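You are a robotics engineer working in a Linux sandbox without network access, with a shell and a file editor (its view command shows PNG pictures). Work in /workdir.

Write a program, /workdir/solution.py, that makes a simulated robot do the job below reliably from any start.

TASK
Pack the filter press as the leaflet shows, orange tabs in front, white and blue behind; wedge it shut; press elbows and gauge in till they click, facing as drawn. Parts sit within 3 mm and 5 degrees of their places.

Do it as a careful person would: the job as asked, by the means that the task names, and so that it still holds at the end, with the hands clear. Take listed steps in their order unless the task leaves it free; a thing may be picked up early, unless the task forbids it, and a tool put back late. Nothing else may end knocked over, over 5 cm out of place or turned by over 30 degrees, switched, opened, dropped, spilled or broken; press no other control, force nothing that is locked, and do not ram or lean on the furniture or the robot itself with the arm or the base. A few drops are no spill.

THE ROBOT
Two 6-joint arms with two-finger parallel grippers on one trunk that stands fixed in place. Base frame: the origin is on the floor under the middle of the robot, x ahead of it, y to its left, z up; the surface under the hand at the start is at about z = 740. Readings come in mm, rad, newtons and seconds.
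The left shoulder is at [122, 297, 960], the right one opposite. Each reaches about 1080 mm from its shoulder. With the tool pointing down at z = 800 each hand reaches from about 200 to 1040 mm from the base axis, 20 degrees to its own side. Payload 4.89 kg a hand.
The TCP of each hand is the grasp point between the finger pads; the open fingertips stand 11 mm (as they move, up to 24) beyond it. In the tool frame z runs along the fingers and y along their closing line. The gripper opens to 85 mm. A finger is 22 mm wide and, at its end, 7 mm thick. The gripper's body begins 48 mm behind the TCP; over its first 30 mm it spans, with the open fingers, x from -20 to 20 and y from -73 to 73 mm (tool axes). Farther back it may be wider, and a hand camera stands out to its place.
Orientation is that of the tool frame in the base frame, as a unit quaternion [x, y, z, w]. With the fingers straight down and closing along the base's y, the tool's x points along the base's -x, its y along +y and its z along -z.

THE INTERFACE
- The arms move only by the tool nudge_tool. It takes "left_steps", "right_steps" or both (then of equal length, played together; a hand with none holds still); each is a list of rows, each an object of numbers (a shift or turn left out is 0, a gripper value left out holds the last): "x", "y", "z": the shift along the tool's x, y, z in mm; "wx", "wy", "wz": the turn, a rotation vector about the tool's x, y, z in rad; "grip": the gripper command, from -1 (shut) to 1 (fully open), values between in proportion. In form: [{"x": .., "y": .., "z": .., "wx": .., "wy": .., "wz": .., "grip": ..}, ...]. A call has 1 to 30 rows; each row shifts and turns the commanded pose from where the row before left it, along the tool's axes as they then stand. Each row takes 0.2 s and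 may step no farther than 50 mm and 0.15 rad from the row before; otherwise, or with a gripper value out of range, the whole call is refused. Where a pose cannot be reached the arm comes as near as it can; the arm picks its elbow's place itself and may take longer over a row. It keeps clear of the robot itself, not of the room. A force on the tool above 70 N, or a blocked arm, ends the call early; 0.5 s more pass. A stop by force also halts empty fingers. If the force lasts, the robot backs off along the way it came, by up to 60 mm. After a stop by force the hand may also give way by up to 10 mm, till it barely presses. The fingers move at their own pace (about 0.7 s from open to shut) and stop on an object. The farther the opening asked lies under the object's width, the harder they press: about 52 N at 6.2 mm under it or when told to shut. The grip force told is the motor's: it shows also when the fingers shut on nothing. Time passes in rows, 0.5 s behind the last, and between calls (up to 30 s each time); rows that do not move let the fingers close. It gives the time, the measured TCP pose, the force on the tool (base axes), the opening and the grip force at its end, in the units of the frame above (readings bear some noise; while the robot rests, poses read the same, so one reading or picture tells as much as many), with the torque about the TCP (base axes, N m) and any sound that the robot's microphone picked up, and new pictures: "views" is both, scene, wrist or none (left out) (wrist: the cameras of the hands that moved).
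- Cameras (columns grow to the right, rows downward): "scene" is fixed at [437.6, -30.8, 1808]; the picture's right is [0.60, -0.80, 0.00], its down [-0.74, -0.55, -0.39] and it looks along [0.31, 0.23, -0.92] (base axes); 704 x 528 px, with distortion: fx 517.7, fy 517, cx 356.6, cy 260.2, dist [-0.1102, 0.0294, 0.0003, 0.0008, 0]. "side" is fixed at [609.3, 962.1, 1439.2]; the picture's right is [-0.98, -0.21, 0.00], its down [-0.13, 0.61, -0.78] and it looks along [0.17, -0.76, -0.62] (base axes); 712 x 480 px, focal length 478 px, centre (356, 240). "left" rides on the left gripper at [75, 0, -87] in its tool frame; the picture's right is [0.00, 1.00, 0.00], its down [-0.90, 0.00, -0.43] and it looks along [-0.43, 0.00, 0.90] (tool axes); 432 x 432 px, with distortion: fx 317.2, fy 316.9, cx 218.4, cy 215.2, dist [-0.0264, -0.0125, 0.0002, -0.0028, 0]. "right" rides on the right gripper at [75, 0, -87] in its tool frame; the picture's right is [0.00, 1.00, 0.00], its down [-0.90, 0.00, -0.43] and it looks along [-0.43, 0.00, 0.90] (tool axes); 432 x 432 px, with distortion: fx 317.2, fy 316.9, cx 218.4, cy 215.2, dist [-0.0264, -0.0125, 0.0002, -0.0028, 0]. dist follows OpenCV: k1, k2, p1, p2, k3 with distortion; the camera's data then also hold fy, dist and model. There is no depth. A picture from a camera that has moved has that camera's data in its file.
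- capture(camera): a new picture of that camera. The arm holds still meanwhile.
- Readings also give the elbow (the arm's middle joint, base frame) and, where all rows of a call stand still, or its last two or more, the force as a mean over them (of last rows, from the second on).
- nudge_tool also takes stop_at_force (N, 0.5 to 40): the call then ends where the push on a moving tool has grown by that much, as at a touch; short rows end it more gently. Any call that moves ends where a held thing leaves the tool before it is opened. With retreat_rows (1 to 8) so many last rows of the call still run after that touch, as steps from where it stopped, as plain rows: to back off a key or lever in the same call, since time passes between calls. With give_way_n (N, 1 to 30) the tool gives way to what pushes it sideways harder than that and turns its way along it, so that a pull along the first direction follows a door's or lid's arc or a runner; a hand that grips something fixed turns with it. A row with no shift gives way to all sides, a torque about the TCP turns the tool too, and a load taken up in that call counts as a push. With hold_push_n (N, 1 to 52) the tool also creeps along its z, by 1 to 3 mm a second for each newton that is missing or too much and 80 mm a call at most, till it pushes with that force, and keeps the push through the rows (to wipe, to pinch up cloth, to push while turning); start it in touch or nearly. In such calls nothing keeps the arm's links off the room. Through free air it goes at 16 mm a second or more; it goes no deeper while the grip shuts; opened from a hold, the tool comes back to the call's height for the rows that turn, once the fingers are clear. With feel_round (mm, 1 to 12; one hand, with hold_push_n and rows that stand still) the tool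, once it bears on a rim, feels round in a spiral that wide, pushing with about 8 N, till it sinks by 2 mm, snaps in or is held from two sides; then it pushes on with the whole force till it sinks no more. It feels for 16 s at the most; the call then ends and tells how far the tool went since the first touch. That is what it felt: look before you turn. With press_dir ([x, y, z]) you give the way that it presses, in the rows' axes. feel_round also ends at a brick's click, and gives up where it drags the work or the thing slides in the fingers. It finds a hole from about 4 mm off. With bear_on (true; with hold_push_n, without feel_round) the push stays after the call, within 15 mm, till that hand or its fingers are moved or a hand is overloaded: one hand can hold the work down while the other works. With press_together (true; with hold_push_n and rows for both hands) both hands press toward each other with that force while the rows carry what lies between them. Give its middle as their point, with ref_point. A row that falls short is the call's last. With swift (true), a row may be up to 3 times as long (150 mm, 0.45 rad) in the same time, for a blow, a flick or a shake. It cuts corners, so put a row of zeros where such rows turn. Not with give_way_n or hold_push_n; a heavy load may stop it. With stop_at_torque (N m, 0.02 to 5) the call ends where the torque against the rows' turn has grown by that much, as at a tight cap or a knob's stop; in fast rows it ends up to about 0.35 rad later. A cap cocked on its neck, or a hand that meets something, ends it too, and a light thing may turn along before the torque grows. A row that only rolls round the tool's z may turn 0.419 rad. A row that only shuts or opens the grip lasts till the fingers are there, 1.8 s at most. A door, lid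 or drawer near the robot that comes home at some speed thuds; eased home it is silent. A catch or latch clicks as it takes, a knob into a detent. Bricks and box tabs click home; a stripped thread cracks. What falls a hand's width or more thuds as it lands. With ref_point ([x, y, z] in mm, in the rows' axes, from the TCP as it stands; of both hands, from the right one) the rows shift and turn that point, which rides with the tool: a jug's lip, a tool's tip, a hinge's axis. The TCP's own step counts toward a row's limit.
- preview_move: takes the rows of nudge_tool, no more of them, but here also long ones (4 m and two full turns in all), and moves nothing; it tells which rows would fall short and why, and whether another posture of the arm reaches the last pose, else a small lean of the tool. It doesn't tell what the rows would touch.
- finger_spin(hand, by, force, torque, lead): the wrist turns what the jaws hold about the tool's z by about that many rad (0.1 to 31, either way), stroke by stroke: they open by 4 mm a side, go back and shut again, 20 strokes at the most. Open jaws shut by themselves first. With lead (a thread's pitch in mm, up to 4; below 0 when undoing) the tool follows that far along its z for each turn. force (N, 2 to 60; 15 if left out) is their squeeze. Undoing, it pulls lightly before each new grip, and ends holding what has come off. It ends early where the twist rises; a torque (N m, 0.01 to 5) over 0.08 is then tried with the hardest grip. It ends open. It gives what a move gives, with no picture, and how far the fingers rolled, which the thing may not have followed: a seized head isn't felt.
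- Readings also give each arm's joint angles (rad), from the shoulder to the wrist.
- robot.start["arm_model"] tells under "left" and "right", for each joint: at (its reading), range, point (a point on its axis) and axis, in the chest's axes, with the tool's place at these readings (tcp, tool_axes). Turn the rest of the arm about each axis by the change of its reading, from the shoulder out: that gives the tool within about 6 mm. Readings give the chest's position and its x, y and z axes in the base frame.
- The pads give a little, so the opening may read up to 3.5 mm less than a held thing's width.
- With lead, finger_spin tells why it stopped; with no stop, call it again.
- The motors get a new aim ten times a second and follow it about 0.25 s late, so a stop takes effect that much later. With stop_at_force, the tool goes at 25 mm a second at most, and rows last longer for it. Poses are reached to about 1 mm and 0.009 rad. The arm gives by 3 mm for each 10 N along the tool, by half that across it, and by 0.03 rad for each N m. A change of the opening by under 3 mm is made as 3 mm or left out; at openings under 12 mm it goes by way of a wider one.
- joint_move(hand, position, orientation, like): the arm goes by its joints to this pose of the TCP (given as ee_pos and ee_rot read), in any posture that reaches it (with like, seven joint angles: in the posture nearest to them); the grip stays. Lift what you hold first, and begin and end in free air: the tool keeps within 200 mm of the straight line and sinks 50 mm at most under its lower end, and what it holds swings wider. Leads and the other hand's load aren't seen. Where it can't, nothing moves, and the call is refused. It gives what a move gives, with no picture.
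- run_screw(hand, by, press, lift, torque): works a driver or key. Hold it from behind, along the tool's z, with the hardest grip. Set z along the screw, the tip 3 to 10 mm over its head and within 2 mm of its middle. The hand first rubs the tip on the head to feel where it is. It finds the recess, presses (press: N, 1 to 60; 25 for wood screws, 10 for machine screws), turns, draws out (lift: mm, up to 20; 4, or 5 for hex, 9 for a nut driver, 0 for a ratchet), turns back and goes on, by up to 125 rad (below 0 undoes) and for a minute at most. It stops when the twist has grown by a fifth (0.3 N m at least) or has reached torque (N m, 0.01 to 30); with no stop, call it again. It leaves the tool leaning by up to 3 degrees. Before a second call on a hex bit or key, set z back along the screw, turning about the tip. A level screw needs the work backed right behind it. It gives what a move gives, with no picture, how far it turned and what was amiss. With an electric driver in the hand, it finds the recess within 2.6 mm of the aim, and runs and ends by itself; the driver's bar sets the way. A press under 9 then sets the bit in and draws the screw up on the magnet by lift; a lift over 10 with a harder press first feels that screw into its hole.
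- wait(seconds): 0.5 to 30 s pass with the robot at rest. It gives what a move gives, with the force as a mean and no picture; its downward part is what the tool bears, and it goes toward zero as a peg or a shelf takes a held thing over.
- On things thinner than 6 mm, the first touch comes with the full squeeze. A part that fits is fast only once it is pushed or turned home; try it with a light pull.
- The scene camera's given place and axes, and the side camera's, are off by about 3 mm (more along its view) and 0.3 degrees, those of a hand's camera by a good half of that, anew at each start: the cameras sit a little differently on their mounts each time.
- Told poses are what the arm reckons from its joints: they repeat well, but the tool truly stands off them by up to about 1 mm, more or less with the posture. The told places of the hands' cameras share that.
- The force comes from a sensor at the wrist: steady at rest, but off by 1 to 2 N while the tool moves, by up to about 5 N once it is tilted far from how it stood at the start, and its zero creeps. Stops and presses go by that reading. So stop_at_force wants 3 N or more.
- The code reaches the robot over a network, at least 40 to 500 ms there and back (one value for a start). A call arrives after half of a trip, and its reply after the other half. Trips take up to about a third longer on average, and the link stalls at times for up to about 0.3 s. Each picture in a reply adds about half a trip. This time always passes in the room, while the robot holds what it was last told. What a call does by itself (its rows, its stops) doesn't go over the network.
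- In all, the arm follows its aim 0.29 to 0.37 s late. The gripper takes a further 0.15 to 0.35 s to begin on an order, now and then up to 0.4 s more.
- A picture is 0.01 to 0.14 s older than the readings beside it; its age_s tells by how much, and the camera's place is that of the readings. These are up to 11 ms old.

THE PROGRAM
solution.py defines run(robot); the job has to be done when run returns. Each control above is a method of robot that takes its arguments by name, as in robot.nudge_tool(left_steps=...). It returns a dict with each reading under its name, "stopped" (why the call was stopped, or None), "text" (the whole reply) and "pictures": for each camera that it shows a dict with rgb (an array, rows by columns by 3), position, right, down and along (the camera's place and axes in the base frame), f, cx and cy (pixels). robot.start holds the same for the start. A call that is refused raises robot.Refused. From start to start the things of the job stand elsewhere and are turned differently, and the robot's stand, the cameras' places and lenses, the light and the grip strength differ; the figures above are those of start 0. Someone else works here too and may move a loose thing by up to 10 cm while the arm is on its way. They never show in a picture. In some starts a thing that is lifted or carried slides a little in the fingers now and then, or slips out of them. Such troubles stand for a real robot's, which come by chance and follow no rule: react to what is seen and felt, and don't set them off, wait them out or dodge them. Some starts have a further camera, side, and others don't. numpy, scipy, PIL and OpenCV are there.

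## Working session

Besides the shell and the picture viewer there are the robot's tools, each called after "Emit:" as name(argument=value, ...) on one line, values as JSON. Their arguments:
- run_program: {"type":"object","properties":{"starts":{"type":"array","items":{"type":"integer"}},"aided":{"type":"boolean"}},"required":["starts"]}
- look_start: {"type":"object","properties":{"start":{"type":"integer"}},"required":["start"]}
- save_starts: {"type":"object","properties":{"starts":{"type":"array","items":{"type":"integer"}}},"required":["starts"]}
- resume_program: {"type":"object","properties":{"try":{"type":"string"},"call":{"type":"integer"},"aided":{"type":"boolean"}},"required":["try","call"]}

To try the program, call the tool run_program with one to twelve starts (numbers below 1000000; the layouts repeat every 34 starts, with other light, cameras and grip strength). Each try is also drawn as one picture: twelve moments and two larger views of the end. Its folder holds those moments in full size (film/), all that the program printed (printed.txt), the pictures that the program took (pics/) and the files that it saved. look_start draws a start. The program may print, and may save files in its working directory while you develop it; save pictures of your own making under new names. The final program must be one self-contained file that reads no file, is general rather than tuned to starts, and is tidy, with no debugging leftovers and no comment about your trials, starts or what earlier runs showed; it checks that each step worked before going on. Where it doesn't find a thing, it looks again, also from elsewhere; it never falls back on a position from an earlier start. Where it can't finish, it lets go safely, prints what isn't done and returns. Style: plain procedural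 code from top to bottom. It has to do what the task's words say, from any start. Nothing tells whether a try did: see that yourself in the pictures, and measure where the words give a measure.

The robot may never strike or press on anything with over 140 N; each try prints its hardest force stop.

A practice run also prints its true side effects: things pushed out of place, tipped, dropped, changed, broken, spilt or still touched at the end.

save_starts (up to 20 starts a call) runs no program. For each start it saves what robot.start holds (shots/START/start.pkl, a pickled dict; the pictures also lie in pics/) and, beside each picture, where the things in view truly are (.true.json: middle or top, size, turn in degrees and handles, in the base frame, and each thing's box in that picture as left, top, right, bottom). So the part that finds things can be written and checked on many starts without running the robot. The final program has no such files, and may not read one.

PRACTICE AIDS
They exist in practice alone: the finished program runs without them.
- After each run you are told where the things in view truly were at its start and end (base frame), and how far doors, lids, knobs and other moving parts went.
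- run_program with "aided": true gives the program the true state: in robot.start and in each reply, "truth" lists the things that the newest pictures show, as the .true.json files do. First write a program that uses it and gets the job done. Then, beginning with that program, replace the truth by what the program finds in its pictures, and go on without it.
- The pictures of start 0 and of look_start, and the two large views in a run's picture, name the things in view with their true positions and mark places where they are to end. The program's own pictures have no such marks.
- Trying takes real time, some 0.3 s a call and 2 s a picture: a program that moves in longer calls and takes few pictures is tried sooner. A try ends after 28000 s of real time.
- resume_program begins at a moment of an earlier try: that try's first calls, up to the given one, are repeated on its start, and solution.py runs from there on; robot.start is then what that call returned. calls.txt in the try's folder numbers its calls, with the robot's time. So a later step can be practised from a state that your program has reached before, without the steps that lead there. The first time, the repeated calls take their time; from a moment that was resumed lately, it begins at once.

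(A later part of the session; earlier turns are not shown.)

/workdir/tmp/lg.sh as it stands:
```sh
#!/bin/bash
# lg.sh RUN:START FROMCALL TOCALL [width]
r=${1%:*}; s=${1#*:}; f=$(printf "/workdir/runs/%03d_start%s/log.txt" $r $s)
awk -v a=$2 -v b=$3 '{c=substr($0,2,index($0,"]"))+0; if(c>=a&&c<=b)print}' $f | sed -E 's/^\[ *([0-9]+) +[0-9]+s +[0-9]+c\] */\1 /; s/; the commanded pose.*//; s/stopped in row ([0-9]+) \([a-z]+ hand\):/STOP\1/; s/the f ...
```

Emit:
run_program(starts=[205,206,208,211,214,217,220,223,226,229,232,235])

```text
start 205: the program ran to its end; ended at 1016 s after 396 calls; force stops 1, the hardest at 70 N; side effects: none; picture: runs/023_start205/film.png
truly, at the start (base frame, mm): filter press stand middle [730.0, -33.0, 793.0], turned -42.0 degrees; white filter plate middle [796.0, -415.0, 812.0], turned -75.0 degrees; orange cake frame middle [733.0, 195.0, 812.0], turned -89.0 degrees; blue wash plate middle [805.0, -452.0, 812.0], turned -75.0 degrees; orange cake frame middle [732.0, 233.0, 812.0], turned -89.0 degrees; white filter plate middle [786.0, -378.0, 812.0], turned 105.0 degrees; orange cake frame middle [732.0, 271.0, 812.0], turned 91.0 degrees; blue wash plate middle [776.0, -342.0, 812.0], turned -75.0 degrees; orange cake frame middle [731.0, 309.0, 812.0], turned -89.0 degrees; white filter plate middle [756.0, -268.0, 812.0], turned -75.0 degrees; orange cake frame middle [731.0, 347.0, 812.0], turned -89.0 degrees; blue wash plate middle [766.0, -305.0, 812.0], turned -75.0 degrees; press follower middle [730.0, 385.0, 812.0], turned -89.0 degrees; closing wedge middle [815.0, -488.0, 812.0], turned -75.0 degrees; red feed elbow middle [745.0, 473.0, 747.0], turned -6.0 degrees; blue filtrate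 elbow middle [837.0, 309.0, 747.0], turned -143.0 degrees
truly, at the end (base frame, mm): filter press stand middle [730.0, -33.0, 793.0], turned -42.0 degrees; white filter plate middle [672.0, 18.0, 812.0], turned -42.0 degrees; orange cake frame middle [683.0, 10.0, 812.0], turned -42.0 degrees; blue wash plate middle [693.0, 0.0, 812.0], turned -42.0 degrees; orange cake frame middle [704.0, -8.0, 812.0], turned -42.0 degrees; white filter plate middle [755.0, -57.0, 812.0], turned -42.0 degrees; orange cake frame middle [745.0, -47.0, 812.0], turned -42.0 degrees; blue wash plate middle [734.0, -38.0, 812.0], turned -42.0 degrees; orange cake frame middle [724.0, -28.0, 812.0], turned -42.0 degrees; white filter plate middle [714.0, -18.0, 812.0], turned -42.0 degrees; orange cake frame middle [765.0, -66.0, 812.0], turned -42.0 degrees; blue wash plate middle [776.0, -75.0, 812.0], turned -42.0 degrees; press follower middle [787.0, -86.0, 812.0], turned -42.0 degrees; closing wedge middle [802.0, -100.0, 812.0], turned -42.0 degrees; red feed elbow middle [603.0, 47.0, 820.0], turned -43.0 degrees; blue filtrate elbow middle [638.0, 85.0, 820.0], turned -42.0 degrees
The press is packed, wedged and fitted.
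w1.0/0.1 o0.3/0.3 b0.5/0.2 o0.7/0.5 w0.9/0.5 o0.6/0.5 b1.1/0.5 o0.7/0.4 w1.1/0.5 o0.6/0.4 b0.5/0.2 f0.6/0.2 w0.6/0.3 r0.4/1.0 b0.2/0.2**** g0.2/0.4

start 206: the program ran to its end; ended at 872 s after 344 calls; force stops 0; side effects: none; picture: runs/023_start206/film.png
truly, at the start (base frame, mm): filter press stand middle [762.0, 50.0, 793.0], turned -87.0 degrees; white filter plate middle [793.0, -314.0, 812.0], turned -111.0 degrees; orange cake frame middle [826.0, 272.0, 812.0], turned -70.0 degrees; blue wash plate middle [779.0, -349.0, 812.0], turned -111.0 degrees; orange cake frame middle [813.0, 307.0, 812.0], turned -70.0 degrees; white filter plate middle [807.0, -279.0, 812.0], turned 69.0 degrees; orange cake frame middle [799.0, 343.0, 812.0], turned 110.0 degrees; blue wash plate middle [821.0, -243.0, 812.0], turned -111.0 degrees; orange cake frame middle [786.0, 379.0, 812.0], turned -70.0 degrees; white filter plate middle [848.0, -172.0, 812.0], turned -111.0 degrees; orange cake frame middle [773.0, 414.0, 812.0], turned -70.0 degrees; blue wash plate middle [835.0, -208.0, 812.0], turned -111.0 degrees; press follower middle [760.0, 450.0, 812.0], turned -70.0 degrees; closing wedge middle [766.0, -385.0, 812.0], turned -111.0 degrees; red feed elbow middle [571.0, 380.0, 747.0], turned -64.0 degrees; blue filtrate elbow middle [778.0, 576.0, 747.0], turned -72.0 degrees
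truly, at the end (base frame, mm): filter press stand middle [762.0, 50.0, 793.0], turned -87.0 degrees; white filter plate middle [762.0, 72.0, 812.0], turned -87.0 degrees; orange cake frame middle [759.0, 114.0, 812.0], turned -87.0 degrees; blue wash plate middle [760.0, 100.0, 812.0], turned -87.0 degrees; orange cake frame middle [760.0, 86.0, 812.0], turned -87.0 degrees; white filter plate middle [765.0, 17.0, 812.0], turned -87.0 degrees; orange cake frame middle [766.0, 3.0, 812.0], turned -87.0 degrees; blue wash plate middle [767.0, -11.0, 812.0], turned -87.0 degrees; orange cake frame middle [762.0, 58.0, 812.0], turned -87.0 degrees; white filter plate middle [757.0, 128.0, 812.0], turned -87.0 degrees; orange cake frame middle [764.0, 31.0, 812.0], turned -87.0 degrees; blue wash plate middle [764.0, 45.0, 812.0], turned -87.0 degrees; press follower middle [767.0, -27.0, 812.0], turned -87.0 degrees; closing wedge middle [769.0, -47.0, 812.0], turned -87.0 degrees; red feed elbow middle [729.0, 197.0, 820.0], turned -88.0 degrees; blue filtrate elbow middle [781.0, 199.0, 820.0], turned -87.0 degrees
The press is packed, wedged and fitted.
w0.9/0.5 o0.5/0.6 b0.3/0.3 o0.6/0.2 w0.3/0.2 o0.3/0.3 b0.9/0.3 o0.7/0.1 w0.7/0.2 o0.5/0.3 b1.1/0.3 f0.5/0.2 w0.8/0.6 r0.7/1.7 b0.2/0.2 g0.4/0.8

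start 208: the program ran to its end; ended at 909 s after 357 calls; force stops 0; side effects: none; picture: runs/023_start208/film.png
truly, at the start (base frame, mm): filter press stand middle [730.0, -79.0, 793.0], turned -91.0 degrees; white filter plate middle [697.0, -444.0, 812.0], turned -104.0 degrees; orange cake frame middle [746.0, 196.0, 812.0], turned -93.0 degrees; blue wash plate middle [688.0, -481.0, 812.0], turned -104.0 degrees; orange cake frame middle [748.0, 234.0, 812.0], turned -93.0 degrees; white filter plate middle [706.0, -407.0, 812.0], turned 76.0 degrees; orange cake frame middle [750.0, 272.0, 812.0], turned 87.0 degrees; blue wash plate middle [716.0, -370.0, 812.0], turned -104.0 degrees; orange cake frame middle [752.0, 310.0, 812.0], turned -93.0 degrees; white filter plate middle [735.0, -297.0, 812.0], turned -104.0 degrees; orange cake frame middle [753.0, 348.0, 812.0], turned -93.0 degrees; blue wash plate middle [725.0, -334.0, 812.0], turned -104.0 degrees; press follower middle [755.0, 386.0, 812.0], turned -93.0 degrees; closing wedge middle [678.0, -518.0, 812.0], turned -104.0 degrees; red feed elbow middle [568.0, -105.0, 747.0], turned 68.0 degrees; blue filtrate elbow middle [884.0, 232.0, 747.0], turned 102.0 degrees
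truly, at the end (base frame, mm): filter press stand middle [730.0, -79.0, 793.0], turned -91.0 degrees; white filter plate middle [730.0, -57.0, 812.0], turned -91.0 degrees; orange cake frame middle [730.0, -15.0, 812.0], turned -91.0 degrees; blue wash plate middle [729.0, -141.0, 812.0], turned -91.0 degrees; orange cake frame middle [730.0, -71.0, 812.0], turned -91.0 degrees; white filter plate middle [729.0, -113.0, 812.0], turned -91.0 degrees; orange cake frame middle [730.0, -43.0, 812.0], turned -91.0 degrees; blue wash plate middle [730.0, -85.0, 812.0], turned -91.0 degrees; orange cake frame middle [729.0, -99.0, 812.0], turned -91.0 degrees; white filter plate middle [731.0, -1.0, 812.0], turned -91.0 degrees; orange cake frame middle [729.0, -127.0, 812.0], turned -91.0 degrees; blue wash plate middle [730.0, -29.0, 812.0], turned -91.0 degrees; press follower middle [730.0, -157.0, 812.0], turned 89.0 degrees; closing wedge middle [729.0, -178.0, 812.0], turned -91.0 degrees; red feed elbow middle [705.0, 69.0, 820.0], turned -91.0 degrees; blue filtrate elbow middle [757.0, 68.0, 820.0], turned -90.0 degrees
Trying again: there is no free way for the left hand.
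The press is packed, wedged and fitted.
w0.3/0.8 o0.7/0.6 b0.3/0.5 o0.4/0.2 w0.4/0.4 o0.4/0.7 b0.3/0.4 o0.7/0.3 w1.2/0.5 o0.3/0.4 b0.9/0.8 f0.6/0.8 w0.4/0.4 r0.8/1.0 b0.3/0.3 g0.7/0.8

start 211: the program ran to its end; ended at 801 s after 331 calls; force stops 0; side effects: none; picture: runs/023_start211/film.png
truly, at the start (base frame, mm): filter press stand middle [806.0, 93.0, 793.0], turned -88.0 degrees; white filter plate middle [669.0, -287.0, 812.0], turned -113.0 degrees; orange cake frame middle [741.0, 299.0, 812.0], turned -92.0 degrees; blue wash plate middle [655.0, -322.0, 812.0], turned -113.0 degrees; orange cake frame middle [742.0, 337.0, 812.0], turned -92.0 degrees; white filter plate middle [684.0, -252.0, 812.0], turned 67.0 degrees; orange cake frame middle [743.0, 375.0, 812.0], turned 88.0 degrees; blue wash plate middle [699.0, -217.0, 812.0], turned -113.0 degrees; orange cake frame middle [744.0, 413.0, 812.0], turned -92.0 degrees; white filter plate middle [728.0, -146.0, 812.0], turned -113.0 degrees; orange cake frame middle [745.0, 451.0, 812.0], turned -92.0 degrees; blue wash plate middle [713.0, -181.0, 812.0], turned -113.0 degrees; press follower middle [746.0, 489.0, 812.0], turned -92.0 degrees; closing wedge middle [640.0, -357.0, 812.0], turned -113.0 degrees; red feed elbow middle [650.0, 544.0, 747.0], turned -75.0 degrees; blue filtrate elbow middle [580.0, 372.0, 747.0], turned -4.0 degrees
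truly, at the end (base frame, mm): filter press stand middle [806.0, 93.0, 793.0], turned -88.0 degrees; white filter plate middle [809.0, 59.0, 812.0], turned -88.0 degrees; orange cake frame middle [804.0, 129.0, 812.0], turned -88.0 degrees; blue wash plate middle [809.0, 31.0, 812.0], turned -88.0 degrees; orange cake frame middle [805.0, 101.0, 812.0], turned -88.0 degrees; white filter plate middle [803.0, 171.0, 812.0], turned -88.0 degrees; orange cake frame middle [803.0, 157.0, 812.0], turned -88.0 degrees; blue wash plate middle [806.0, 87.0, 812.0], turned -88.0 degrees; orange cake frame middle [807.0, 73.0, 812.0], turned -88.0 degrees; white filter plate middle [806.0, 115.0, 812.0], turned -88.0 degrees; orange cake frame middle [808.0, 45.0, 812.0], turned -88.0 degrees; blue wash plate middle [805.0, 143.0, 812.0], turned -88.0 degrees; press follower middle [810.0, 15.0, 812.0], turned -88.0 degrees; closing wedge middle [811.0, -7.0, 812.0], turned -88.0 degrees; red feed elbow middle [774.0, 239.0, 820.0], turned -89.0 degrees; blue filtrate elbow middle [826.0, 242.0, 820.0], turned -89.0 degrees
The press is packed, wedged and fitted.
w0.9/0.5 o1.5/0.8 b0.5/0.5 o1.0/0.2 w0.3/0.1 o0.5/0.2 b0.3/0.2 o0.5/0.2 w1.0/0.7 o0.5/0.3 b0.7/0.4 f1.7/1.0 w1.4/0.3 r0.6/1.2 b0.3/1.0 g1.0/0.5

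start 214: the program ran to its end; ended at 943 s after 337 calls; force stops 0; side effects: none; picture: runs/023_start214/film.png
truly, at the start (base frame, mm): filter press stand middle [770.0, -19.0, 793.0], turned -91.0 degrees; white filter plate middle [722.0, -395.0, 812.0], turned -91.0 degrees; orange cake frame middle [800.0, 200.0, 812.0], turned -89.0 degrees; blue wash plate middle [721.0, -433.0, 812.0], turned -91.0 degrees; orange cake frame middle [800.0, 238.0, 812.0], turned -89.0 degrees; white filter plate middle [722.0, -357.0, 812.0], turned 89.0 degrees; orange cake frame middle [799.0, 276.0, 812.0], turned 91.0 degrees; blue wash plate middle [723.0, -319.0, 812.0], turned -91.0 degrees; orange cake frame middle [799.0, 314.0, 812.0], turned -89.0 degrees; white filter plate middle [724.0, -243.0, 812.0], turned -91.0 degrees; orange cake frame middle [798.0, 352.0, 812.0], turned -89.0 degrees; blue wash plate middle [724.0, -281.0, 812.0], turned -91.0 degrees; press follower middle [798.0, 390.0, 812.0], turned -89.0 degrees; closing wedge middle [720.0, -471.0, 812.0], turned -91.0 degrees; red feed elbow middle [672.0, 446.0, 747.0], turned -31.0 degrees; blue filtrate elbow middle [930.0, 28.0, 747.0], turned -122.0 degrees
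truly, at the end (base frame, mm): filter press stand middle [770.0, -19.0, 793.0], turned -91.0 degrees; white filter plate middle [772.0, 59.0, 812.0], turned -91.0 degrees; orange cake frame middle [771.0, 45.0, 812.0], turned -91.0 degrees; blue wash plate middle [771.0, 31.0, 812.0], turned -91.0 degrees; orange cake frame middle [771.0, 17.0, 812.0], turned -91.0 degrees; white filter plate middle [771.0, 3.0, 812.0], turned -91.0 degrees; orange cake frame middle [769.0, -39.0, 812.0], turned -91.0 degrees; blue wash plate middle [769.0, -81.0, 812.0], turned -91.0 degrees; orange cake frame middle [771.0, -11.0, 812.0], turned -91.0 degrees; white filter plate middle [770.0, -53.0, 812.0], turned -91.0 degrees; orange cake frame middle [770.0, -67.0, 812.0], turned -91.0 degrees; blue wash plate middle [771.0, -25.0, 812.0], turned -91.0 degrees; press follower middle [768.0, -97.0, 812.0], turned -91.0 degrees; closing wedge middle [769.0, -118.0, 812.0], turned -91.0 degrees; red feed elbow middle [747.0, 129.0, 820.0], turned -90.0 degrees; blue filtrate elbow middle [799.0, 128.0, 820.0], turned -90.0 degrees
The press is packed, wedged and fitted.
w0.4/0.9 o0.7/0.2 b0.4/0.4 o0.7/0.4 w0.6/0.1 o0.4/0.3 b0.3/0.9 o1.4/0.5 w0.2/0.8 o0.7/0.5 b0.7/0.5 f1.8/0.2 w0.3/0.4 r1.2/0.5 b1.4/0.5 g1.9/1.2

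start 217: the program ran to its end; ended at 934 s after 357 calls; force stops 0; side effects: none; picture: runs/023_start217/film.png
truly, at the start (base frame, mm): filter press stand middle [733.0, 29.0, 793.0], turned 127.0 degrees; white filter plate middle [625.0, -329.0, 812.0], turned -118.0 degrees; orange cake frame middle [699.0, 246.0, 812.0], turned -86.0 degrees; blue wash plate middle [607.0, -362.0, 812.0], turned -118.0 degrees; orange cake frame middle [697.0, 284.0, 812.0], turned -86.0 degrees; white filter plate middle [643.0, -295.0, 812.0], turned 62.0 degrees; orange cake frame middle [694.0, 322.0, 812.0], turned 94.0 degrees; blue wash plate middle [660.0, -262.0, 812.0], turned -118.0 degrees; orange cake frame middle [691.0, 360.0, 812.0], turned -86.0 degrees; white filter plate middle [696.0, -195.0, 812.0], turned -118.0 degrees; orange cake frame middle [688.0, 398.0, 812.0], turned -86.0 degrees; blue wash plate middle [678.0, -228.0, 812.0], turned -118.0 degrees; press follower middle [685.0, 435.0, 812.0], turned -86.0 degrees; closing wedge middle [589.0, -396.0, 812.0], turned -118.0 degrees; red feed elbow middle [781.0, 288.0, 747.0], turned 127.0 degrees; blue filtrate elbow middle [523.0, 292.0, 747.0], turned -8.0 degrees
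truly, at the end (base frame, mm): filter press stand middle [733.0, 29.0, 793.0], turned 127.0 degrees; white filter plate middle [747.0, 12.0, 812.0], turned 127.0 degrees; orange cake frame middle [703.0, 66.0, 812.0], turned 127.0 degrees; blue wash plate middle [696.0, 78.0, 812.0], turned 127.0 degrees; orange cake frame middle [721.0, 45.0, 812.0], turned 127.0 degrees; white filter plate middle [713.0, 56.0, 812.0], turned 127.0 degrees; orange cake frame middle [738.0, 22.0, 812.0], turned 127.0 degrees; blue wash plate middle [729.0, 33.0, 812.0], turned 127.0 degrees; orange cake frame middle [755.0, 1.0, 812.0], turned 127.0 degrees; white filter plate middle [781.0, -33.0, 812.0], turned 127.0 degrees; orange cake frame middle [772.0, -22.0, 812.0], turned 127.0 degrees; blue wash plate middle [764.0, -11.0, 812.0], turned 127.0 degrees; press follower middle [686.0, 91.0, 812.0], turned 128.0 degrees; closing wedge middle [673.0, 108.0, 812.0], turned 127.0 degrees; red feed elbow middle [844.0, -73.0, 820.0], turned 127.0 degrees; blue filtrate elbow middle [802.0, -104.0, 820.0], turned 128.0 degrees
The press is packed, wedged and fitted.
w0.3/0.5 o0.4/0.4 b0.2/0.6 o0.4/0.2 w0.3/0.7 o0.5/0.5 b0.1/0.3 o0.5/1.2 w0.1/0.2 o1.4/0.3 b0.3/0.6 f1.5/0.5 w0.9/0.2 r0.7/0.2 b0.5/0.9 g0.7/0.6

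start 220: the program ran to its end; ended at 928 s after 346 calls; force stops 0; side effects: none; picture: runs/023_start220/film.png
truly, at the start (base frame, mm): filter press stand middle [749.0, -10.0, 793.0], turned 68.0 degrees; white filter plate middle [686.0, -373.0, 812.0], turned -91.0 degrees; orange cake frame middle [745.0, 250.0, 812.0], turned -75.0 degrees; blue wash plate middle [685.0, -411.0, 812.0], turned -91.0 degrees; orange cake frame middle [735.0, 286.0, 812.0], turned -75.0 degrees; white filter plate middle [686.0, -335.0, 812.0], turned 89.0 degrees; orange cake frame middle [725.0, 323.0, 812.0], turned 105.0 degrees; blue wash plate middle [687.0, -297.0, 812.0], turned -91.0 degrees; orange cake frame middle [715.0, 360.0, 812.0], turned -75.0 degrees; white filter plate middle [687.0, -221.0, 812.0], turned -91.0 degrees; orange cake frame middle [705.0, 396.0, 812.0], turned -75.0 degrees; blue wash plate middle [687.0, -259.0, 812.0], turned -91.0 degrees; press follower middle [695.0, 433.0, 812.0], turned -75.0 degrees; closing wedge middle [685.0, -449.0, 812.0], turned -91.0 degrees; red feed elbow middle [555.0, -28.0, 747.0], turned -67.0 degrees; blue filtrate elbow middle [580.0, 90.0, 747.0], turned 84.0 degrees
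truly, at the end (base frame, mm): filter press stand middle [749.0, -10.0, 793.0], turned 68.0 degrees; white filter plate middle [721.0, -83.0, 812.0], turned 68.0 degrees; orange cake frame middle [737.0, -44.0, 812.0], turned 68.0 degrees; blue wash plate middle [732.0, -57.0, 812.0], turned 68.0 degrees; orange cake frame middle [747.0, -18.0, 812.0], turned 68.0 degrees; white filter plate middle [742.0, -31.0, 812.0], turned 68.0 degrees; orange cake frame middle [727.0, -70.0, 812.0], turned 68.0 degrees; blue wash plate middle [752.0, -5.0, 812.0], turned 68.0 degrees; orange cake frame middle [757.0, 8.0, 812.0], turned 68.0 degrees; white filter plate middle [762.0, 21.0, 812.0], turned 68.0 degrees; orange cake frame middle [767.0, 34.0, 812.0], turned 68.0 degrees; blue wash plate middle [772.0, 48.0, 812.0], turned 68.0 degrees; press follower middle [779.0, 62.0, 812.0], turned 68.0 degrees; closing wedge middle [786.0, 81.0, 812.0], turned 68.0 degrees; red feed elbow middle [719.0, -157.0, 820.0], turned 68.0 degrees; blue filtrate elbow middle [671.0, -138.0, 820.0], turned 71.0 degrees
The press is packed, wedged and fitted.
w0.2/0.2 o0.9/0.5 b0.6/0.0 o0.4/0.2 w0.7/0.1 o0.6/0.6 b0.8/0.1 o0.1/0.1 w0.3/0.1 o1.1/0.3 b0.7/0.2 f0.3/0.2 w0.5/0.3 r0.5/0.7 b0.7/3.4 g0.1/0.5

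start 223: the program ran to its end; ended at 859 s after 341 calls; force stops 0; side effects: none; picture: runs/023_start223/film.png
truly, at the start (base frame, mm): filter press stand middle [749.0, 78.0, 793.0], turned -90.0 degrees; white filter plate middle [741.0, -289.0, 812.0], turned -91.0 degrees; orange cake frame middle [728.0, 303.0, 812.0], turned -97.0 degrees; blue wash plate middle [740.0, -327.0, 812.0], turned -91.0 degrees; orange cake frame middle [733.0, 341.0, 812.0], turned -97.0 degrees; white filter plate middle [742.0, -251.0, 812.0], turned 89.0 degrees; orange cake frame middle [737.0, 379.0, 812.0], turned 83.0 degrees; blue wash plate middle [743.0, -213.0, 812.0], turned -91.0 degrees; orange cake frame middle [741.0, 417.0, 812.0], turned -97.0 degrees; white filter plate middle [745.0, -137.0, 812.0], turned -91.0 degrees; orange cake frame middle [746.0, 454.0, 812.0], turned -97.0 degrees; blue wash plate middle [744.0, -175.0, 812.0], turned -91.0 degrees; press follower middle [750.0, 492.0, 812.0], turned -97.0 degrees; closing wedge middle [740.0, -365.0, 812.0], turned -91.0 degrees; red feed elbow middle [854.0, 409.0, 747.0], turned -171.0 degrees; blue filtrate elbow middle [857.0, 212.0, 747.0], turned 132.0 degrees
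truly, at the end (base frame, mm): filter press stand middle [749.0, 78.0, 793.0], turned -90.0 degrees; white filter plate middle [748.0, 100.0, 812.0], turned -90.0 degrees; orange cake frame middle [749.0, 86.0, 812.0], turned -90.0 degrees; blue wash plate middle [749.0, 72.0, 812.0], turned -90.0 degrees; orange cake frame middle [748.0, 58.0, 812.0], turned -90.0 degrees; white filter plate middle [748.0, 44.0, 812.0], turned -90.0 degrees; orange cake frame middle [748.0, 142.0, 812.0], turned -90.0 degrees; blue wash plate middle [750.0, 128.0, 812.0], turned -90.0 degrees; orange cake frame middle [748.0, 30.0, 812.0], turned -90.0 degrees; white filter plate middle [750.0, 156.0, 812.0], turned -90.0 degrees; orange cake frame middle [749.0, 114.0, 812.0], turned -90.0 degrees; blue wash plate middle [749.0, 16.0, 812.0], turned -90.0 degrees; press follower middle [750.0, 0.0, 812.0], turned -90.0 degrees; closing wedge middle [748.0, -20.0, 812.0], turned -89.0 degrees; red feed elbow middle [723.0, 226.0, 820.0], turned -91.0 degrees; blue filtrate elbow middle [775.0, 226.0, 820.0], turned -91.0 degrees
The press is packed, wedged and fitted.
w0.8/0.4 o1.0/0.7 b0.3/0.4 o0.4/0.2 w0.9/0.7 o0.4/0.2 b0.5/0.6 o0.5/0.3 w1.3/0.6 o1.2/0.3 b0.9/0.5 f0.5/1.0 w1.2/0.8 r0.6/1.0 b0.6/0.9 g0.3/0.2

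start 226: the program ran to its end; ended at 1040 s after 347 calls; force stops 0; side effects: none; picture: runs/023_start226/film.png
truly, at the start (base frame, mm): filter press stand middle [753.0, 71.0, 793.0], turned -87.0 degrees; white filter plate middle [762.0, -314.0, 812.0], turned -86.0 degrees; orange cake frame middle [782.0, 344.0, 812.0], turned -94.0 degrees; blue wash plate middle [765.0, -351.0, 812.0], turned -86.0 degrees; orange cake frame middle [785.0, 382.0, 812.0], turned -94.0 degrees; white filter plate middle [760.0, -276.0, 812.0], turned 94.0 degrees; orange cake frame middle [787.0, 419.0, 812.0], turned 86.0 degrees; blue wash plate middle [757.0, -238.0, 812.0], turned -86.0 degrees; orange cake frame middle [789.0, 457.0, 812.0], turned -94.0 degrees; white filter plate middle [751.0, -162.0, 812.0], turned -86.0 degrees; orange cake frame middle [792.0, 495.0, 812.0], turned -94.0 degrees; blue wash plate middle [754.0, -200.0, 812.0], turned -86.0 degrees; press follower middle [794.0, 533.0, 812.0], turned -94.0 degrees; closing wedge middle [768.0, -389.0, 812.0], turned -86.0 degrees; red feed elbow middle [577.0, 318.0, 747.0], turned -78.0 degrees; blue filtrate elbow middle [628.0, 177.0, 747.0], turned -59.0 degrees
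truly, at the end (base frame, mm): filter press stand middle [753.0, 71.0, 793.0], turned -87.0 degrees; white filter plate middle [755.0, 37.0, 812.0], turned -87.0 degrees; orange cake frame middle [751.0, 107.0, 812.0], turned -87.0 degrees; blue wash plate middle [752.0, 65.0, 812.0], turned -87.0 degrees; orange cake frame middle [751.0, 79.0, 812.0], turned -87.0 degrees; white filter plate middle [750.0, 93.0, 812.0], turned -87.0 degrees; orange cake frame middle [748.0, 135.0, 812.0], turned -87.0 degrees; blue wash plate middle [757.0, 10.0, 812.0], turned -87.0 degrees; orange cake frame middle [753.0, 51.0, 812.0], turned -87.0 degrees; white filter plate middle [748.0, 149.0, 812.0], turned -87.0 degrees; orange cake frame middle [756.0, 23.0, 812.0], turned -87.0 degrees; blue wash plate middle [751.0, 121.0, 812.0], turned -87.0 degrees; press follower middle [758.0, -7.0, 812.0], turned -87.0 degrees; closing wedge middle [759.0, -28.0, 812.0], turned -87.0 degrees; red feed elbow middle [718.0, 217.0, 820.0], turned -87.0 degrees; blue filtrate elbow middle [770.0, 220.0, 820.0], turned -87.0 degrees
The press is packed, wedged and fitted.
w0.3/0.4 o0.8/0.5 b1.1/0.4 o1.0/0.3 w0.9/0.3 o0.9/0.5 b0.7/0.2 o0.8/0.3 w0.3/0.7 o0.2/0.5 b0.9/0.2 f1.1/0.6 w1.0/0.5 r0.7/0.4 b0.7/0.6 g0.4/0.4

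start 229: the program ran to its end; ended at 1025 s after 353 calls; force stops 0; side effects: none; picture: runs/023_start229/film.png
truly, at the start (base frame, mm): filter press stand middle [647.0, -23.0, 793.0], turned -89.0 degrees; white filter plate middle [701.0, -396.0, 812.0], turned -106.0 degrees; orange cake frame middle [710.0, 193.0, 812.0], turned -76.0 degrees; blue wash plate middle [690.0, -433.0, 812.0], turned -106.0 degrees; orange cake frame middle [701.0, 230.0, 812.0], turned -76.0 degrees; white filter plate middle [712.0, -360.0, 812.0], turned 74.0 degrees; orange cake frame middle [692.0, 267.0, 812.0], turned 104.0 degrees; blue wash plate middle [723.0, -323.0, 812.0], turned -106.0 degrees; orange cake frame middle [683.0, 304.0, 812.0], turned -76.0 degrees; white filter plate middle [744.0, -250.0, 812.0], turned -106.0 degrees; orange cake frame middle [674.0, 341.0, 812.0], turned -76.0 degrees; blue wash plate middle [733.0, -287.0, 812.0], turned -106.0 degrees; press follower middle [665.0, 378.0, 812.0], turned -76.0 degrees; closing wedge middle [680.0, -469.0, 812.0], turned -106.0 degrees; red feed elbow middle [530.0, 422.0, 747.0], turned 118.0 degrees; blue filtrate elbow middle [527.0, 61.0, 747.0], turned 149.0 degrees
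truly, at the end (base frame, mm): filter press stand middle [647.0, -23.0, 793.0], turned -89.0 degrees; white filter plate middle [647.0, -1.0, 812.0], turned -89.0 degrees; orange cake frame middle [644.0, 41.0, 812.0], turned -89.0 degrees; blue wash plate middle [649.0, -85.0, 812.0], turned -89.0 degrees; orange cake frame middle [646.0, 13.0, 812.0], turned -89.0 degrees; white filter plate middle [647.0, -57.0, 812.0], turned -89.0 degrees; orange cake frame middle [648.0, -71.0, 812.0], turned -89.0 degrees; blue wash plate middle [648.0, -29.0, 812.0], turned -89.0 degrees; orange cake frame middle [646.0, -15.0, 812.0], turned -89.0 degrees; white filter plate middle [646.0, 55.0, 812.0], turned -89.0 degrees; orange cake frame middle [647.0, -43.0, 812.0], turned -89.0 degrees; blue wash plate middle [646.0, 27.0, 812.0], turned -89.0 degrees; press follower middle [649.0, -101.0, 812.0], turned -89.0 degrees; closing wedge middle [650.0, -121.0, 812.0], turned -89.0 degrees; red feed elbow middle [617.0, 124.0, 820.0], turned -87.0 degrees; blue filtrate elbow middle [669.0, 125.0, 820.0], turned -87.0 degrees
The press is packed, wedged and fitted.
w0.8/0.9 o0.8/0.3 b0.8/0.5 o0.4/0.3 w0.7/0.6 o0.2/0.4 b0.8/0.7 o0.3/0.2 w0.7/0.6 o0.5/0.9 b1.1/0.6 f0.8/0.2 w1.1/0.2 r0.6/2.1 b0.7/1.7 g0.2/0.8

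start 232: the program ran to its end; ended at 998 s after 370 calls; force stops 0; side effects: none; picture: runs/023_start232/film.png
truly, at the start (base frame, mm): filter press stand middle [727.0, -10.0, 793.0], turned -92.0 degrees; white filter plate middle [759.0, -380.0, 812.0], turned -93.0 degrees; orange cake frame middle [796.0, 222.0, 812.0], turned -61.0 degrees; blue wash plate middle [757.0, -418.0, 812.0], turned -93.0 degrees; orange cake frame middle [778.0, 255.0, 812.0], turned -61.0 degrees; white filter plate middle [761.0, -342.0, 812.0], turned 87.0 degrees; orange cake frame middle [760.0, 289.0, 812.0], turned 119.0 degrees; blue wash plate middle [763.0, -304.0, 812.0], turned -93.0 degrees; orange cake frame middle [742.0, 322.0, 812.0], turned -61.0 degrees; white filter plate middle [767.0, -228.0, 812.0], turned -93.0 degrees; orange cake frame middle [724.0, 356.0, 812.0], turned -61.0 degrees; blue wash plate middle [765.0, -266.0, 812.0], turned -93.0 degrees; press follower middle [705.0, 389.0, 812.0], turned -61.0 degrees; closing wedge middle [755.0, -456.0, 812.0], turned -93.0 degrees; red feed elbow middle [567.0, 79.0, 747.0], turned 39.0 degrees; blue filtrate elbow middle [553.0, 400.0, 747.0], turned 9.0 degrees
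truly, at the end (base frame, mm): filter press stand middle [727.0, -10.0, 793.0], turned -92.0 degrees; white filter plate middle [727.0, -44.0, 812.0], turned -92.0 degrees; orange cake frame middle [729.0, 54.0, 812.0], turned -92.0 degrees; blue wash plate middle [726.0, -72.0, 812.0], turned -92.0 degrees; orange cake frame middle [729.0, 26.0, 812.0], turned -92.0 degrees; white filter plate middle [729.0, 12.0, 812.0], turned -92.0 degrees; orange cake frame middle [727.0, -58.0, 812.0], turned -92.0 degrees; blue wash plate middle [728.0, -16.0, 812.0], turned -92.0 degrees; orange cake frame middle [727.0, -2.0, 812.0], turned -92.0 degrees; white filter plate middle [730.0, 68.0, 812.0], turned -92.0 degrees; orange cake frame middle [727.0, -30.0, 812.0], turned -92.0 degrees; blue wash plate middle [730.0, 40.0, 812.0], turned -92.0 degrees; press follower middle [724.0, -88.0, 812.0], turned -92.0 degrees; closing wedge middle [724.0, -108.0, 812.0], turned -92.0 degrees; red feed elbow middle [705.0, 139.0, 820.0], turned -89.0 degrees; blue filtrate elbow middle [758.0, 137.0, 820.0], turned -91.0 degrees
Trying again: the orange frame met something on its way down.
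The press is packed, wedged and fitted.
w0.5/0.2 o1.0/0.3 b0.6/0.3 o0.9/0.3 w0.3/0.3 o0.7/0.4 b0.6/0.4 o0.9/1.0 w0.3/0.1 o0.7/0.3 b0.4/0.3 f1.0/0.2 w0.7/0.2 r0.8/2.5 b0.4/1.0 g0.3/0.7

start 235: the program ran to its end; ended at 958 s after 343 calls; force stops 0; side effects: none; picture: runs/023_start235/film.png
truly, at the start (base frame, mm): filter press stand middle [713.0, 179.0, 793.0], turned -175.0 degrees; white filter plate middle [804.0, -255.0, 812.0], turned -81.0 degrees; orange cake frame middle [820.0, 358.0, 812.0], turned -70.0 degrees; blue wash plate middle [810.0, -292.0, 812.0], turned -81.0 degrees; orange cake frame middle [807.0, 394.0, 812.0], turned -70.0 degrees; white filter plate middle [798.0, -217.0, 812.0], turned 99.0 degrees; orange cake frame middle [793.0, 430.0, 812.0], turned 110.0 degrees; blue wash plate middle [792.0, -180.0, 812.0], turned -81.0 degrees; orange cake frame middle [780.0, 465.0, 812.0], turned -70.0 degrees; white filter plate middle [780.0, -105.0, 812.0], turned -81.0 degrees; orange cake frame middle [767.0, 501.0, 812.0], turned -70.0 degrees; blue wash plate middle [786.0, -142.0, 812.0], turned -81.0 degrees; press follower middle [754.0, 537.0, 812.0], turned -70.0 degrees; closing wedge middle [816.0, -330.0, 812.0], turned -81.0 degrees; red feed elbow middle [579.0, 386.0, 747.0], turned 95.0 degrees; blue filtrate elbow middle [618.0, 584.0, 747.0], turned 47.0 degrees
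truly, at the end (base frame, mm): filter press stand middle [713.0, 179.0, 793.0], turned -175.0 degrees; white filter plate middle [791.0, 186.0, 812.0], turned -175.0 degrees; orange cake frame middle [665.0, 176.0, 812.0], turned -175.0 degrees; blue wash plate middle [763.0, 183.0, 812.0], turned -175.0 degrees; orange cake frame middle [693.0, 178.0, 812.0], turned -175.0 degrees; white filter plate middle [735.0, 182.0, 812.0], turned -175.0 degrees; orange cake frame middle [777.0, 184.0, 812.0], turned -175.0 degrees; blue wash plate middle [707.0, 179.0, 812.0], turned -175.0 degrees; orange cake frame middle [721.0, 180.0, 812.0], turned -175.0 degrees; white filter plate middle [679.0, 177.0, 812.0], turned -175.0 degrees; orange cake frame middle [749.0, 182.0, 812.0], turned -175.0 degrees; blue wash plate middle [651.0, 174.0, 812.0], turned -175.0 degrees; press follower middle [635.0, 172.0, 812.0], turned -175.0 degrees; closing wedge middle [614.0, 172.0, 812.0], turned -175.0 degrees; red feed elbow middle [858.0, 217.0, 820.0], turned -176.0 degrees; blue filtrate elbow middle [862.0, 165.0, 820.0], turned -175.0 degrees
The press is packed, wedged and fitted.
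w0.3/0.9 o1.0/0.3 b0.4/0.7 o0.4/0.2 w0.5/0.6 o0.2/0.5 b0.2/0.3 o0.5/0.5 w0.7/0.6 o0.4/0.5 b0.5/1.0 f1.0/0.4 w0.7/0.4 r0.6/1.0 b0.2/0.4 g0.5/0.2
```

```bash
cd /workdir; n=$(grep -m1 "press_in .* blue" runs/023_start205/log.txt | cut -c2-4); tmp/lg.sh 23:205 $n $((n+70)) 190 | grep -v "aligned\|track stand\|= True" | head -80
```

```text
279 #184 track blue elbow [v278,v279] 0.73 moved [0.1, 0.2, -0.0] [-0.1, 0.1, 0.7]
279 press_in right blue elbow
280 > left 20  [278.7, 680.3, 1109.2] F [0.2, -0.1, -0.5] w 30.4
281 > right 18  [647.6, 77.8, 873.0] F [0.0, 0.4, -0.1] w 16.8
283 > left 18  [627.2, 185.5, 898.6] F [0.7, 0.0, -1.4] w 85.2
284 #186 track blue elbow [v282,v100284] 0.78 moved [-0.1, -0.3, 0.1] [-0.4, -1.0, 0.8]
285 > left 18  [278.8, 680.3, 1108.9] F [0.3, -0.3, -0.9] w 85.2
286 > right 2  [647.7, 77.4, 872.0] F [-0.3, 0.4, -0.2] w 16.8
287 > right 13 {saf: 6} [647.4, 77.1, 854.5] F [-0.5, -0.1, -0.4] w 16.8 STOP13 force
288 > right 12 {hold_push_n: 10} [647.3, 77.2, 849.8] F [0.3, 0.8, -1.0] w 16.8
289 > right 12 {hold_push_n: 52} [648.0, 77.4, 835.6] F [-2.9, -2.4, 4.4] w 16.8 STOP12 the force on the tool passed its limit at 70 N (the readings are from after the stop)
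290 > right 12 {hold_push_n: 2} [648.0, 77.4, 835.6] F [-3.5, -2.5, 3.2] w 16.8
292 > left 18  [625.3, 184.2, 875.4] F [0.9, 0.0, -1.2] w 85.2
293 #187 track blue elbow [v100291,v100293] 0.81 moved [0.0, 0.4, 0.9] [-0.1, -0.0, -0.9]
294 > right 1  [648.0, 77.4, 835.6] F [0.3, 0.2, -0.1] w 30.4 heard: snap
295 > right 14 {saf: 15} [648.7, 76.7, 899.7] F [0.1, 0.3, -0.6] w 30.4
295 check blue elbow
297 #189 track blue elbow [v296,v100297] 0.89 moved [0.1, 0.4, -0.5] [-0.1, 0.0, -1.1]
297 misfit blue elbow [0.1, 0.4, -0.5] [-0.1, 0.0, -1.1] False
297 adjust blue elbow
298 > right 23  [279.0, -681.7, 1105.0] F [0.0, 0.8, -0.3] w 30.4
299 > left 25  [646.6, 78.7, 911.1] F [0.2, 0.2, -0.6] w 30.0
300 #192 track blue elbow [v300] 0.88 moved [0.3, 0.1, 0.0] [0.2, -0.2, -0.0]
301 > left 7  [646.5, 78.7, 880.8] F [0.5, -0.3, 0.0] w 0.0
302 > left 13 {saf: 6} [646.6, 78.6, 861.7] F [0.5, 0.5, 0.5] w 0.0 STOP13 force
303 > left 12 {hold_push_n: 52} [646.5, 78.5, 861.3] F [-11.9, 6.2, 51.0] w 0.0
304 > left 12 {hold_push_n: 2} [646.7, 78.5, 861.7] F [0.4, 0.5, 2.8] w 0.0
305 > left 2  [646.7, 78.1, 880.4] F [0.2, 0.0, -0.6] w 0.0
305 check blue elbow
307 > left 23  [544.7, 47.2, 873.6] F [1.9, 2.5, -1.0] w 85.2
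308 #194 track blue elbow [v306,v100308] 0.86 moved [0.0, 0.2, 0.4] [0.1, 0.0, -1.9]
308 misfit blue elbow [0.0, 0.2, 0.4] [0.1, 0.0, -1.9] False
308 adjust blue elbow
309 > left 23  [645.9, 78.2, 911.7] F [0.3, -0.4, -0.6] w 29.6
310 #197 track blue elbow [v310] 0.84 moved [0.2, 0.1, -0.0] [0.3, -0.1, 0.8]
311 > left 7  [646.1, 78.6, 881.1] F [0.1, 0.1, -0.1] w 0.0
312 > left 13 {saf: 6} [646.6, 78.5, 862.1] F [0.8, 0.2, 0.7] w 0.0 STOP13 force
313 > left 12 {hold_push_n: 52} [646.5, 78.4, 861.7] F [-11.7, 6.4, 50.9] w 0.0
314 > left 12 {hold_push_n: 2} [646.7, 78.4, 862.1] F [0.6, 0.4, 2.2] w 0.0
315 > left 2  [646.1, 78.6, 880.6] F [0.4, 0.0, -0.6] w 0.0
315 check blue elbow
317 > left 23  [544.8, 47.7, 873.8] F [2.1, 2.4, -1.4] w 85.2
318 #199 track blue elbow [v316,v100318] 0.84 moved [-0.0, 0.1, 0.4] [0.0, -0.0, -1.8]
318 misfit blue elbow [-0.0, 0.1, 0.4] [0.0, -0.0, -1.8] False
318 adjust blue elbow
319 > left 23  [646.0, 78.1, 911.4] F [0.5, -0.1, -0.1] w 29.6
320 #202 track blue elbow [v320] 0.85 moved [0.2, 0.2, -0.0] [0.2, -0.1, 0.5]
321 > left 7  [646.1, 78.2, 881.0] F [0.3, 0.1, 0.0] w 0.0
322 > left 13 {saf: 6} [646.8, 78.2, 861.9] F [0.6, -0.1, 0.5] w 0.0 STOP13 force
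323 > left 12 {hold_push_n: 52} [646.6, 78.2, 861.5] F [-11.5, 5.7, 51.2] w 0.0
324 > left 12 {hold_push_n: 2} [646.7, 78.2, 861.8] F [0.5, -0.1, 2.5] w 0.0
325 > left 2  [645.8, 78.2, 881.1] F [0.1, 0.0, -0.5] w 0.0
325 check blue elbow
327 > left 23  [544.7, 46.8, 873.7] F [1.7, 2.4, -1.3] w 85.2
328 #204 track blue elbow [v326,v100328] 0.83 moved [-0.1, 0.0, 0.1] [0.1, -0.1, -1.3]
328 misfit blue elbow [-0.1, 0.0, 0.1] [0.1, -0.1, -1.3] False
328 pick_to_seat [blue elbow] [646.4, 78.3, 810.7] yaw -42.4 z [0.0, 0.0, 1.0]
328 = [left,blue elbow,grasp(w16.8 o29.8 c0.0)]
328 take left blue elbow grasp(w16.8 o29.8 c0.0)
329 > left 23  [645.7, 78.1, 911.6] F [0.4, -0.3, -0.4] w 30.0
330 #207 track blue elbow [v330] 0.85 moved [0.2, 0.2, -0.0] [0.1, -0.2, 0.2]
330 close_on left blue elbow grasp(w16.8 o29.8 c0.0)
331 > left 2  [645.5, 78.1, 896.2] F [0.3, 0.0, -0.3] w 30.0
332 > left 10 {saf: 7} [645.7, 78.0, 846.6] F [0.5, 0.0, -0.1] w 30.0
333 > left 1  [646.0, 78.3, 846.7] F [1.9, 1.5, 0.4] w 16.8
334 > left 3  [645.9, 78.1, 891.4] F [0.1, -0.1, -0.7] w 16.8 heard: pop
335 #208 track blue elbow [v335] 0.75 moved [-0.1, -0.1, -0.4] [-0.5, 0.8, 0.3]
335 press_in left blue elbow
336 > left 3  [645.1, 78.8, 871.7] F [0.7, 0.1, 0.0] w 16.8
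338 > right 22  [547.1, 89.9, 910.6] F [-0.4, -1.9, 0.6] w 85.2
339 #210 track blue elbow [v337,v100339] 0.69 moved [-0.1, 0.2, 0.1] [0.2, -0.5, -0.3]
340 > right 22  [278.0, -680.4, 1110.2] F [0.2, 0.2, -0.2] w 85.2
341 > left 2  [645.4, 78.5, 871.1] F [0.3, -0.1, -0.3] w 16.8
342 > left 13 {saf: 6} [645.7, 78.1, 848.0] F [-0.3, 0.2, 3.7] w 16.8
343 > left 12 {hold_push_n: 10} [645.7, 78.0, 847.9] F [-2.3, 1.0, 11.1] w 16.8
344 > left 12 {hold_push_n: 52} [647.3, 76.7, 835.0] F [-6.5, 4.1, 51.9] w 16.8 heard: snap
345 > left 12 {hold_push_n: 2} [647.3, 76.7, 835.0] F [5.8, -1.8, 2.2] w 16.8
346 > left 1  [647.3, 76.7, 835.0] F [0.1, 0.3, -0.2] w 30.4
347 > left 13 {saf: 15} [645.3, 77.6, 898.3] F [0.5, -0.1, -0.4] w 30.4
347 check blue elbow
```

```bash
cd /workdir; n=$(grep -m1 "met something" runs/023_start232/log.txt | cut -c2-4); tmp/lg.sh 23:232 $((n-12)) $((n+22)) 170 | grep -v "aligned\|= True" | head -60
```

```text
166 #144 track stand [v166] 0.74 moved [0.3, 0.5, -0.0] [0.0, 0.0, 0.0]
166 #145 track white plate [v166] 0.87 moved [-0.4, -0.1, -0.1] [-0.0, 1.2, 0.0]
166 misfit white plate [-0.4, -0.1, -0.1] [-0.0, 1.2, 0.0] False
166 install orange frame [48.0,0,0]
166 pick_to_seat [orange frame] [726.4, -58.5, 739.6] yaw -91.7 z [0.0, -0.0, 1.0]
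166 = [left,orange frame,grasp(w18 o31 c0.0)]
166 take left orange frame grasp(w18 o31 c0.0)
167 > right 22  [277.1, -678.3, 1112.1] F [0.1, -0.5, 0.6] w 30.8
168 > left 18  [777.0, 299.0, 927.2] F [0.2, 0.2, 0.9] w 31.6
169 #147 track orange frame [v169] 0.85 moved [-0.5, -0.2, -0.1] [0.3, 0.4, -0.0]
169 #148 track orange frame [v169] 0.74 moved [0.4, 0.1, -0.1] [-0.1, -0.4, 0.1]
169 close_on left orange frame grasp(w18 o31 c0.0)
170 > left 2  [776.8, 299.1, 912.6] F [0.3, 0.1, 0.6] w 31.6
171 > left 10 {saf: 7} [776.7, 298.5, 862.0] F [0.6, 0.4, 1.2] w 31.6
172 > left 1  [776.7, 298.5, 862.0] F [0.7, 0.3, 1.2] w 18.1
173 > left 22 {saf: 15} [776.7, 298.9, 972.3] F [0.6, 0.2, -0.4] w 18.1
173 hang left orange frame
174 > left 22  [705.0, -62.2, 974.3] F [1.1, 0.5, 0.4] w 18.1
175 #149 track stand [v175] 0.75 moved [0.7, 0.1, -0.0] [-0.0, -0.0, -0.3]
175 #151 track orange frame [v175] 0.83 moved [0.4, 0.3, -3.8] [0.0, 0.6, -0.2]
176 > left 2  [705.6, -62.3, 976.0] F [1.1, 0.5, -0.3] w 18.1
176 lower left [726.1, -64.2, 740.0] yaw -92.0 z [0.0, -0.0, 1.0] 8
177 > left 22 {saf: 8} [706.1, -62.9, 872.8] F [0.3, 0.1, 2.0] w 18.1 STOP22 force
178 > left 7  [706.5, -64.0, 976.4] F [0.2, 0.4, -0.8] w 18.1
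178 !! the orange frame met something on its way down
178 !! the orange frame met something on its way down
178 take_stock
179 > right 27  [622.9, -75.4, 977.1] F [-0.3, -2.0, -0.7] w 84.8
180 #152 track orange frame [v180] 0.86 moved [0.1, -0.5, -0.1] [-0.0, 0.0, -0.1]
180 #153 track orange frame [v180] 0.87 moved [0.1, 0.2, -0.0] [-0.0, -0.4, -0.1]
180 #154 track orange frame [v180] 0.91 moved [0.5, -0.0, -0.1] [-0.0, -0.4, -0.1]
180 #155 track orange frame [v180] 0.9 moved [-0.7, -0.0, -0.0] [0.1, 0.8, 0.9]
180 #156 track white plate [v180] 0.88 moved [0.1, 0.0, 0.0] [0.1, -0.8, 0.2]
180 #157 track white plate [v180] 0.8 moved [0.1, 0.0, 0.0] [0.1, -0.8, -0.1]
180 #158 track blue plate [v180] 0.79 moved [0.0, -0.2, -0.0] [-0.0, -0.2, 0.1]
180 #159 track blue plate [v180] 0.74 moved [0.1, 0.1, -0.0] [-0.1, -0.3, -0.1]
180 #160 track white plate [v180] 0.8 moved [0.2, 0.1, 0.0] [-0.0, -0.7, -0.0]
181 > right 22  [655.6, 211.2, 924.0] F [-0.2, -2.6, -0.8] w 84.8
183 > right 22  [822.2, -335.6, 989.7] F [-0.6, -1.4, 0.5] w 84.8
185 > right 26  [527.8, 168.1, 874.2] F [0.1, -1.7, -0.8] w 84.8
186 hang left orange frame
187 > right 29  [377.2, -484.4, 1091.0] F [-1.2, -0.8, 0.2] w 84.8
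188 > right 12  [278.9, -681.4, 1109.8] F [-0.1, -0.9, 0.6] w 84.8
189 > left 3  [706.8, -62.8, 976.3] F [0.3, 0.1, 0.4] w 18.1
190 #161 track stand [v190] 0.77 moved [0.6, 0.4, -0.0] [0.0, 0.0, -0.1]
190 #163 track orange frame [v190] 0.87 moved [-0.7, 0.2, -7.3] [0.2, -0.2, -0.2]
191 > left 2  [706.1, -64.5, 984.0] F [0.2, 0.3, -0.2] w 18.1
191 lower left [726.2, -63.8, 739.9] yaw -91.8 z [0.0, -0.0, 1.0] 8
192 > left 22 {saf: 8} [706.3, -64.9, 873.6] F [0.1, 0.7, 0.3] w 18.1
193 > left 5 {saf: 12} [706.7, -58.2, 873.4] F [-2.4, -1.7, 0.2] w 18.1
194 > left 1  [706.7, -58.2, 873.4] F [0.4, -0.3, 0.7] w 30.8
195 > left 13 {saf: 15} [706.8, -58.3, 939.4] F [0.3, 0.1, 0.5] w 30.8
195 check orange frame
196 #164 track stand [v196] 0.79 moved [0.1, 0.2, -0.0] [0.0, -0.0, -0.1]
196 #165 track orange frame [v196] 0.81 moved [-0.3, 0.5, -0.1] [0.2, 0.1, -0.1]
196 misfit orange frame [-0.3, 0.5, -0.1] [0.2, 0.1, -0.1] False
196 install blue plate [62.0,0,0]
196 pick_to_seat [blue plate] [726.0, -72.9, 739.4] yaw -91.9 z [0.0, -0.0, 1.0]
196 = [right,blue plate,grasp(w18 o31 c0.0)]
196 take right blue plate grasp(w18 o31 c0.0)
```

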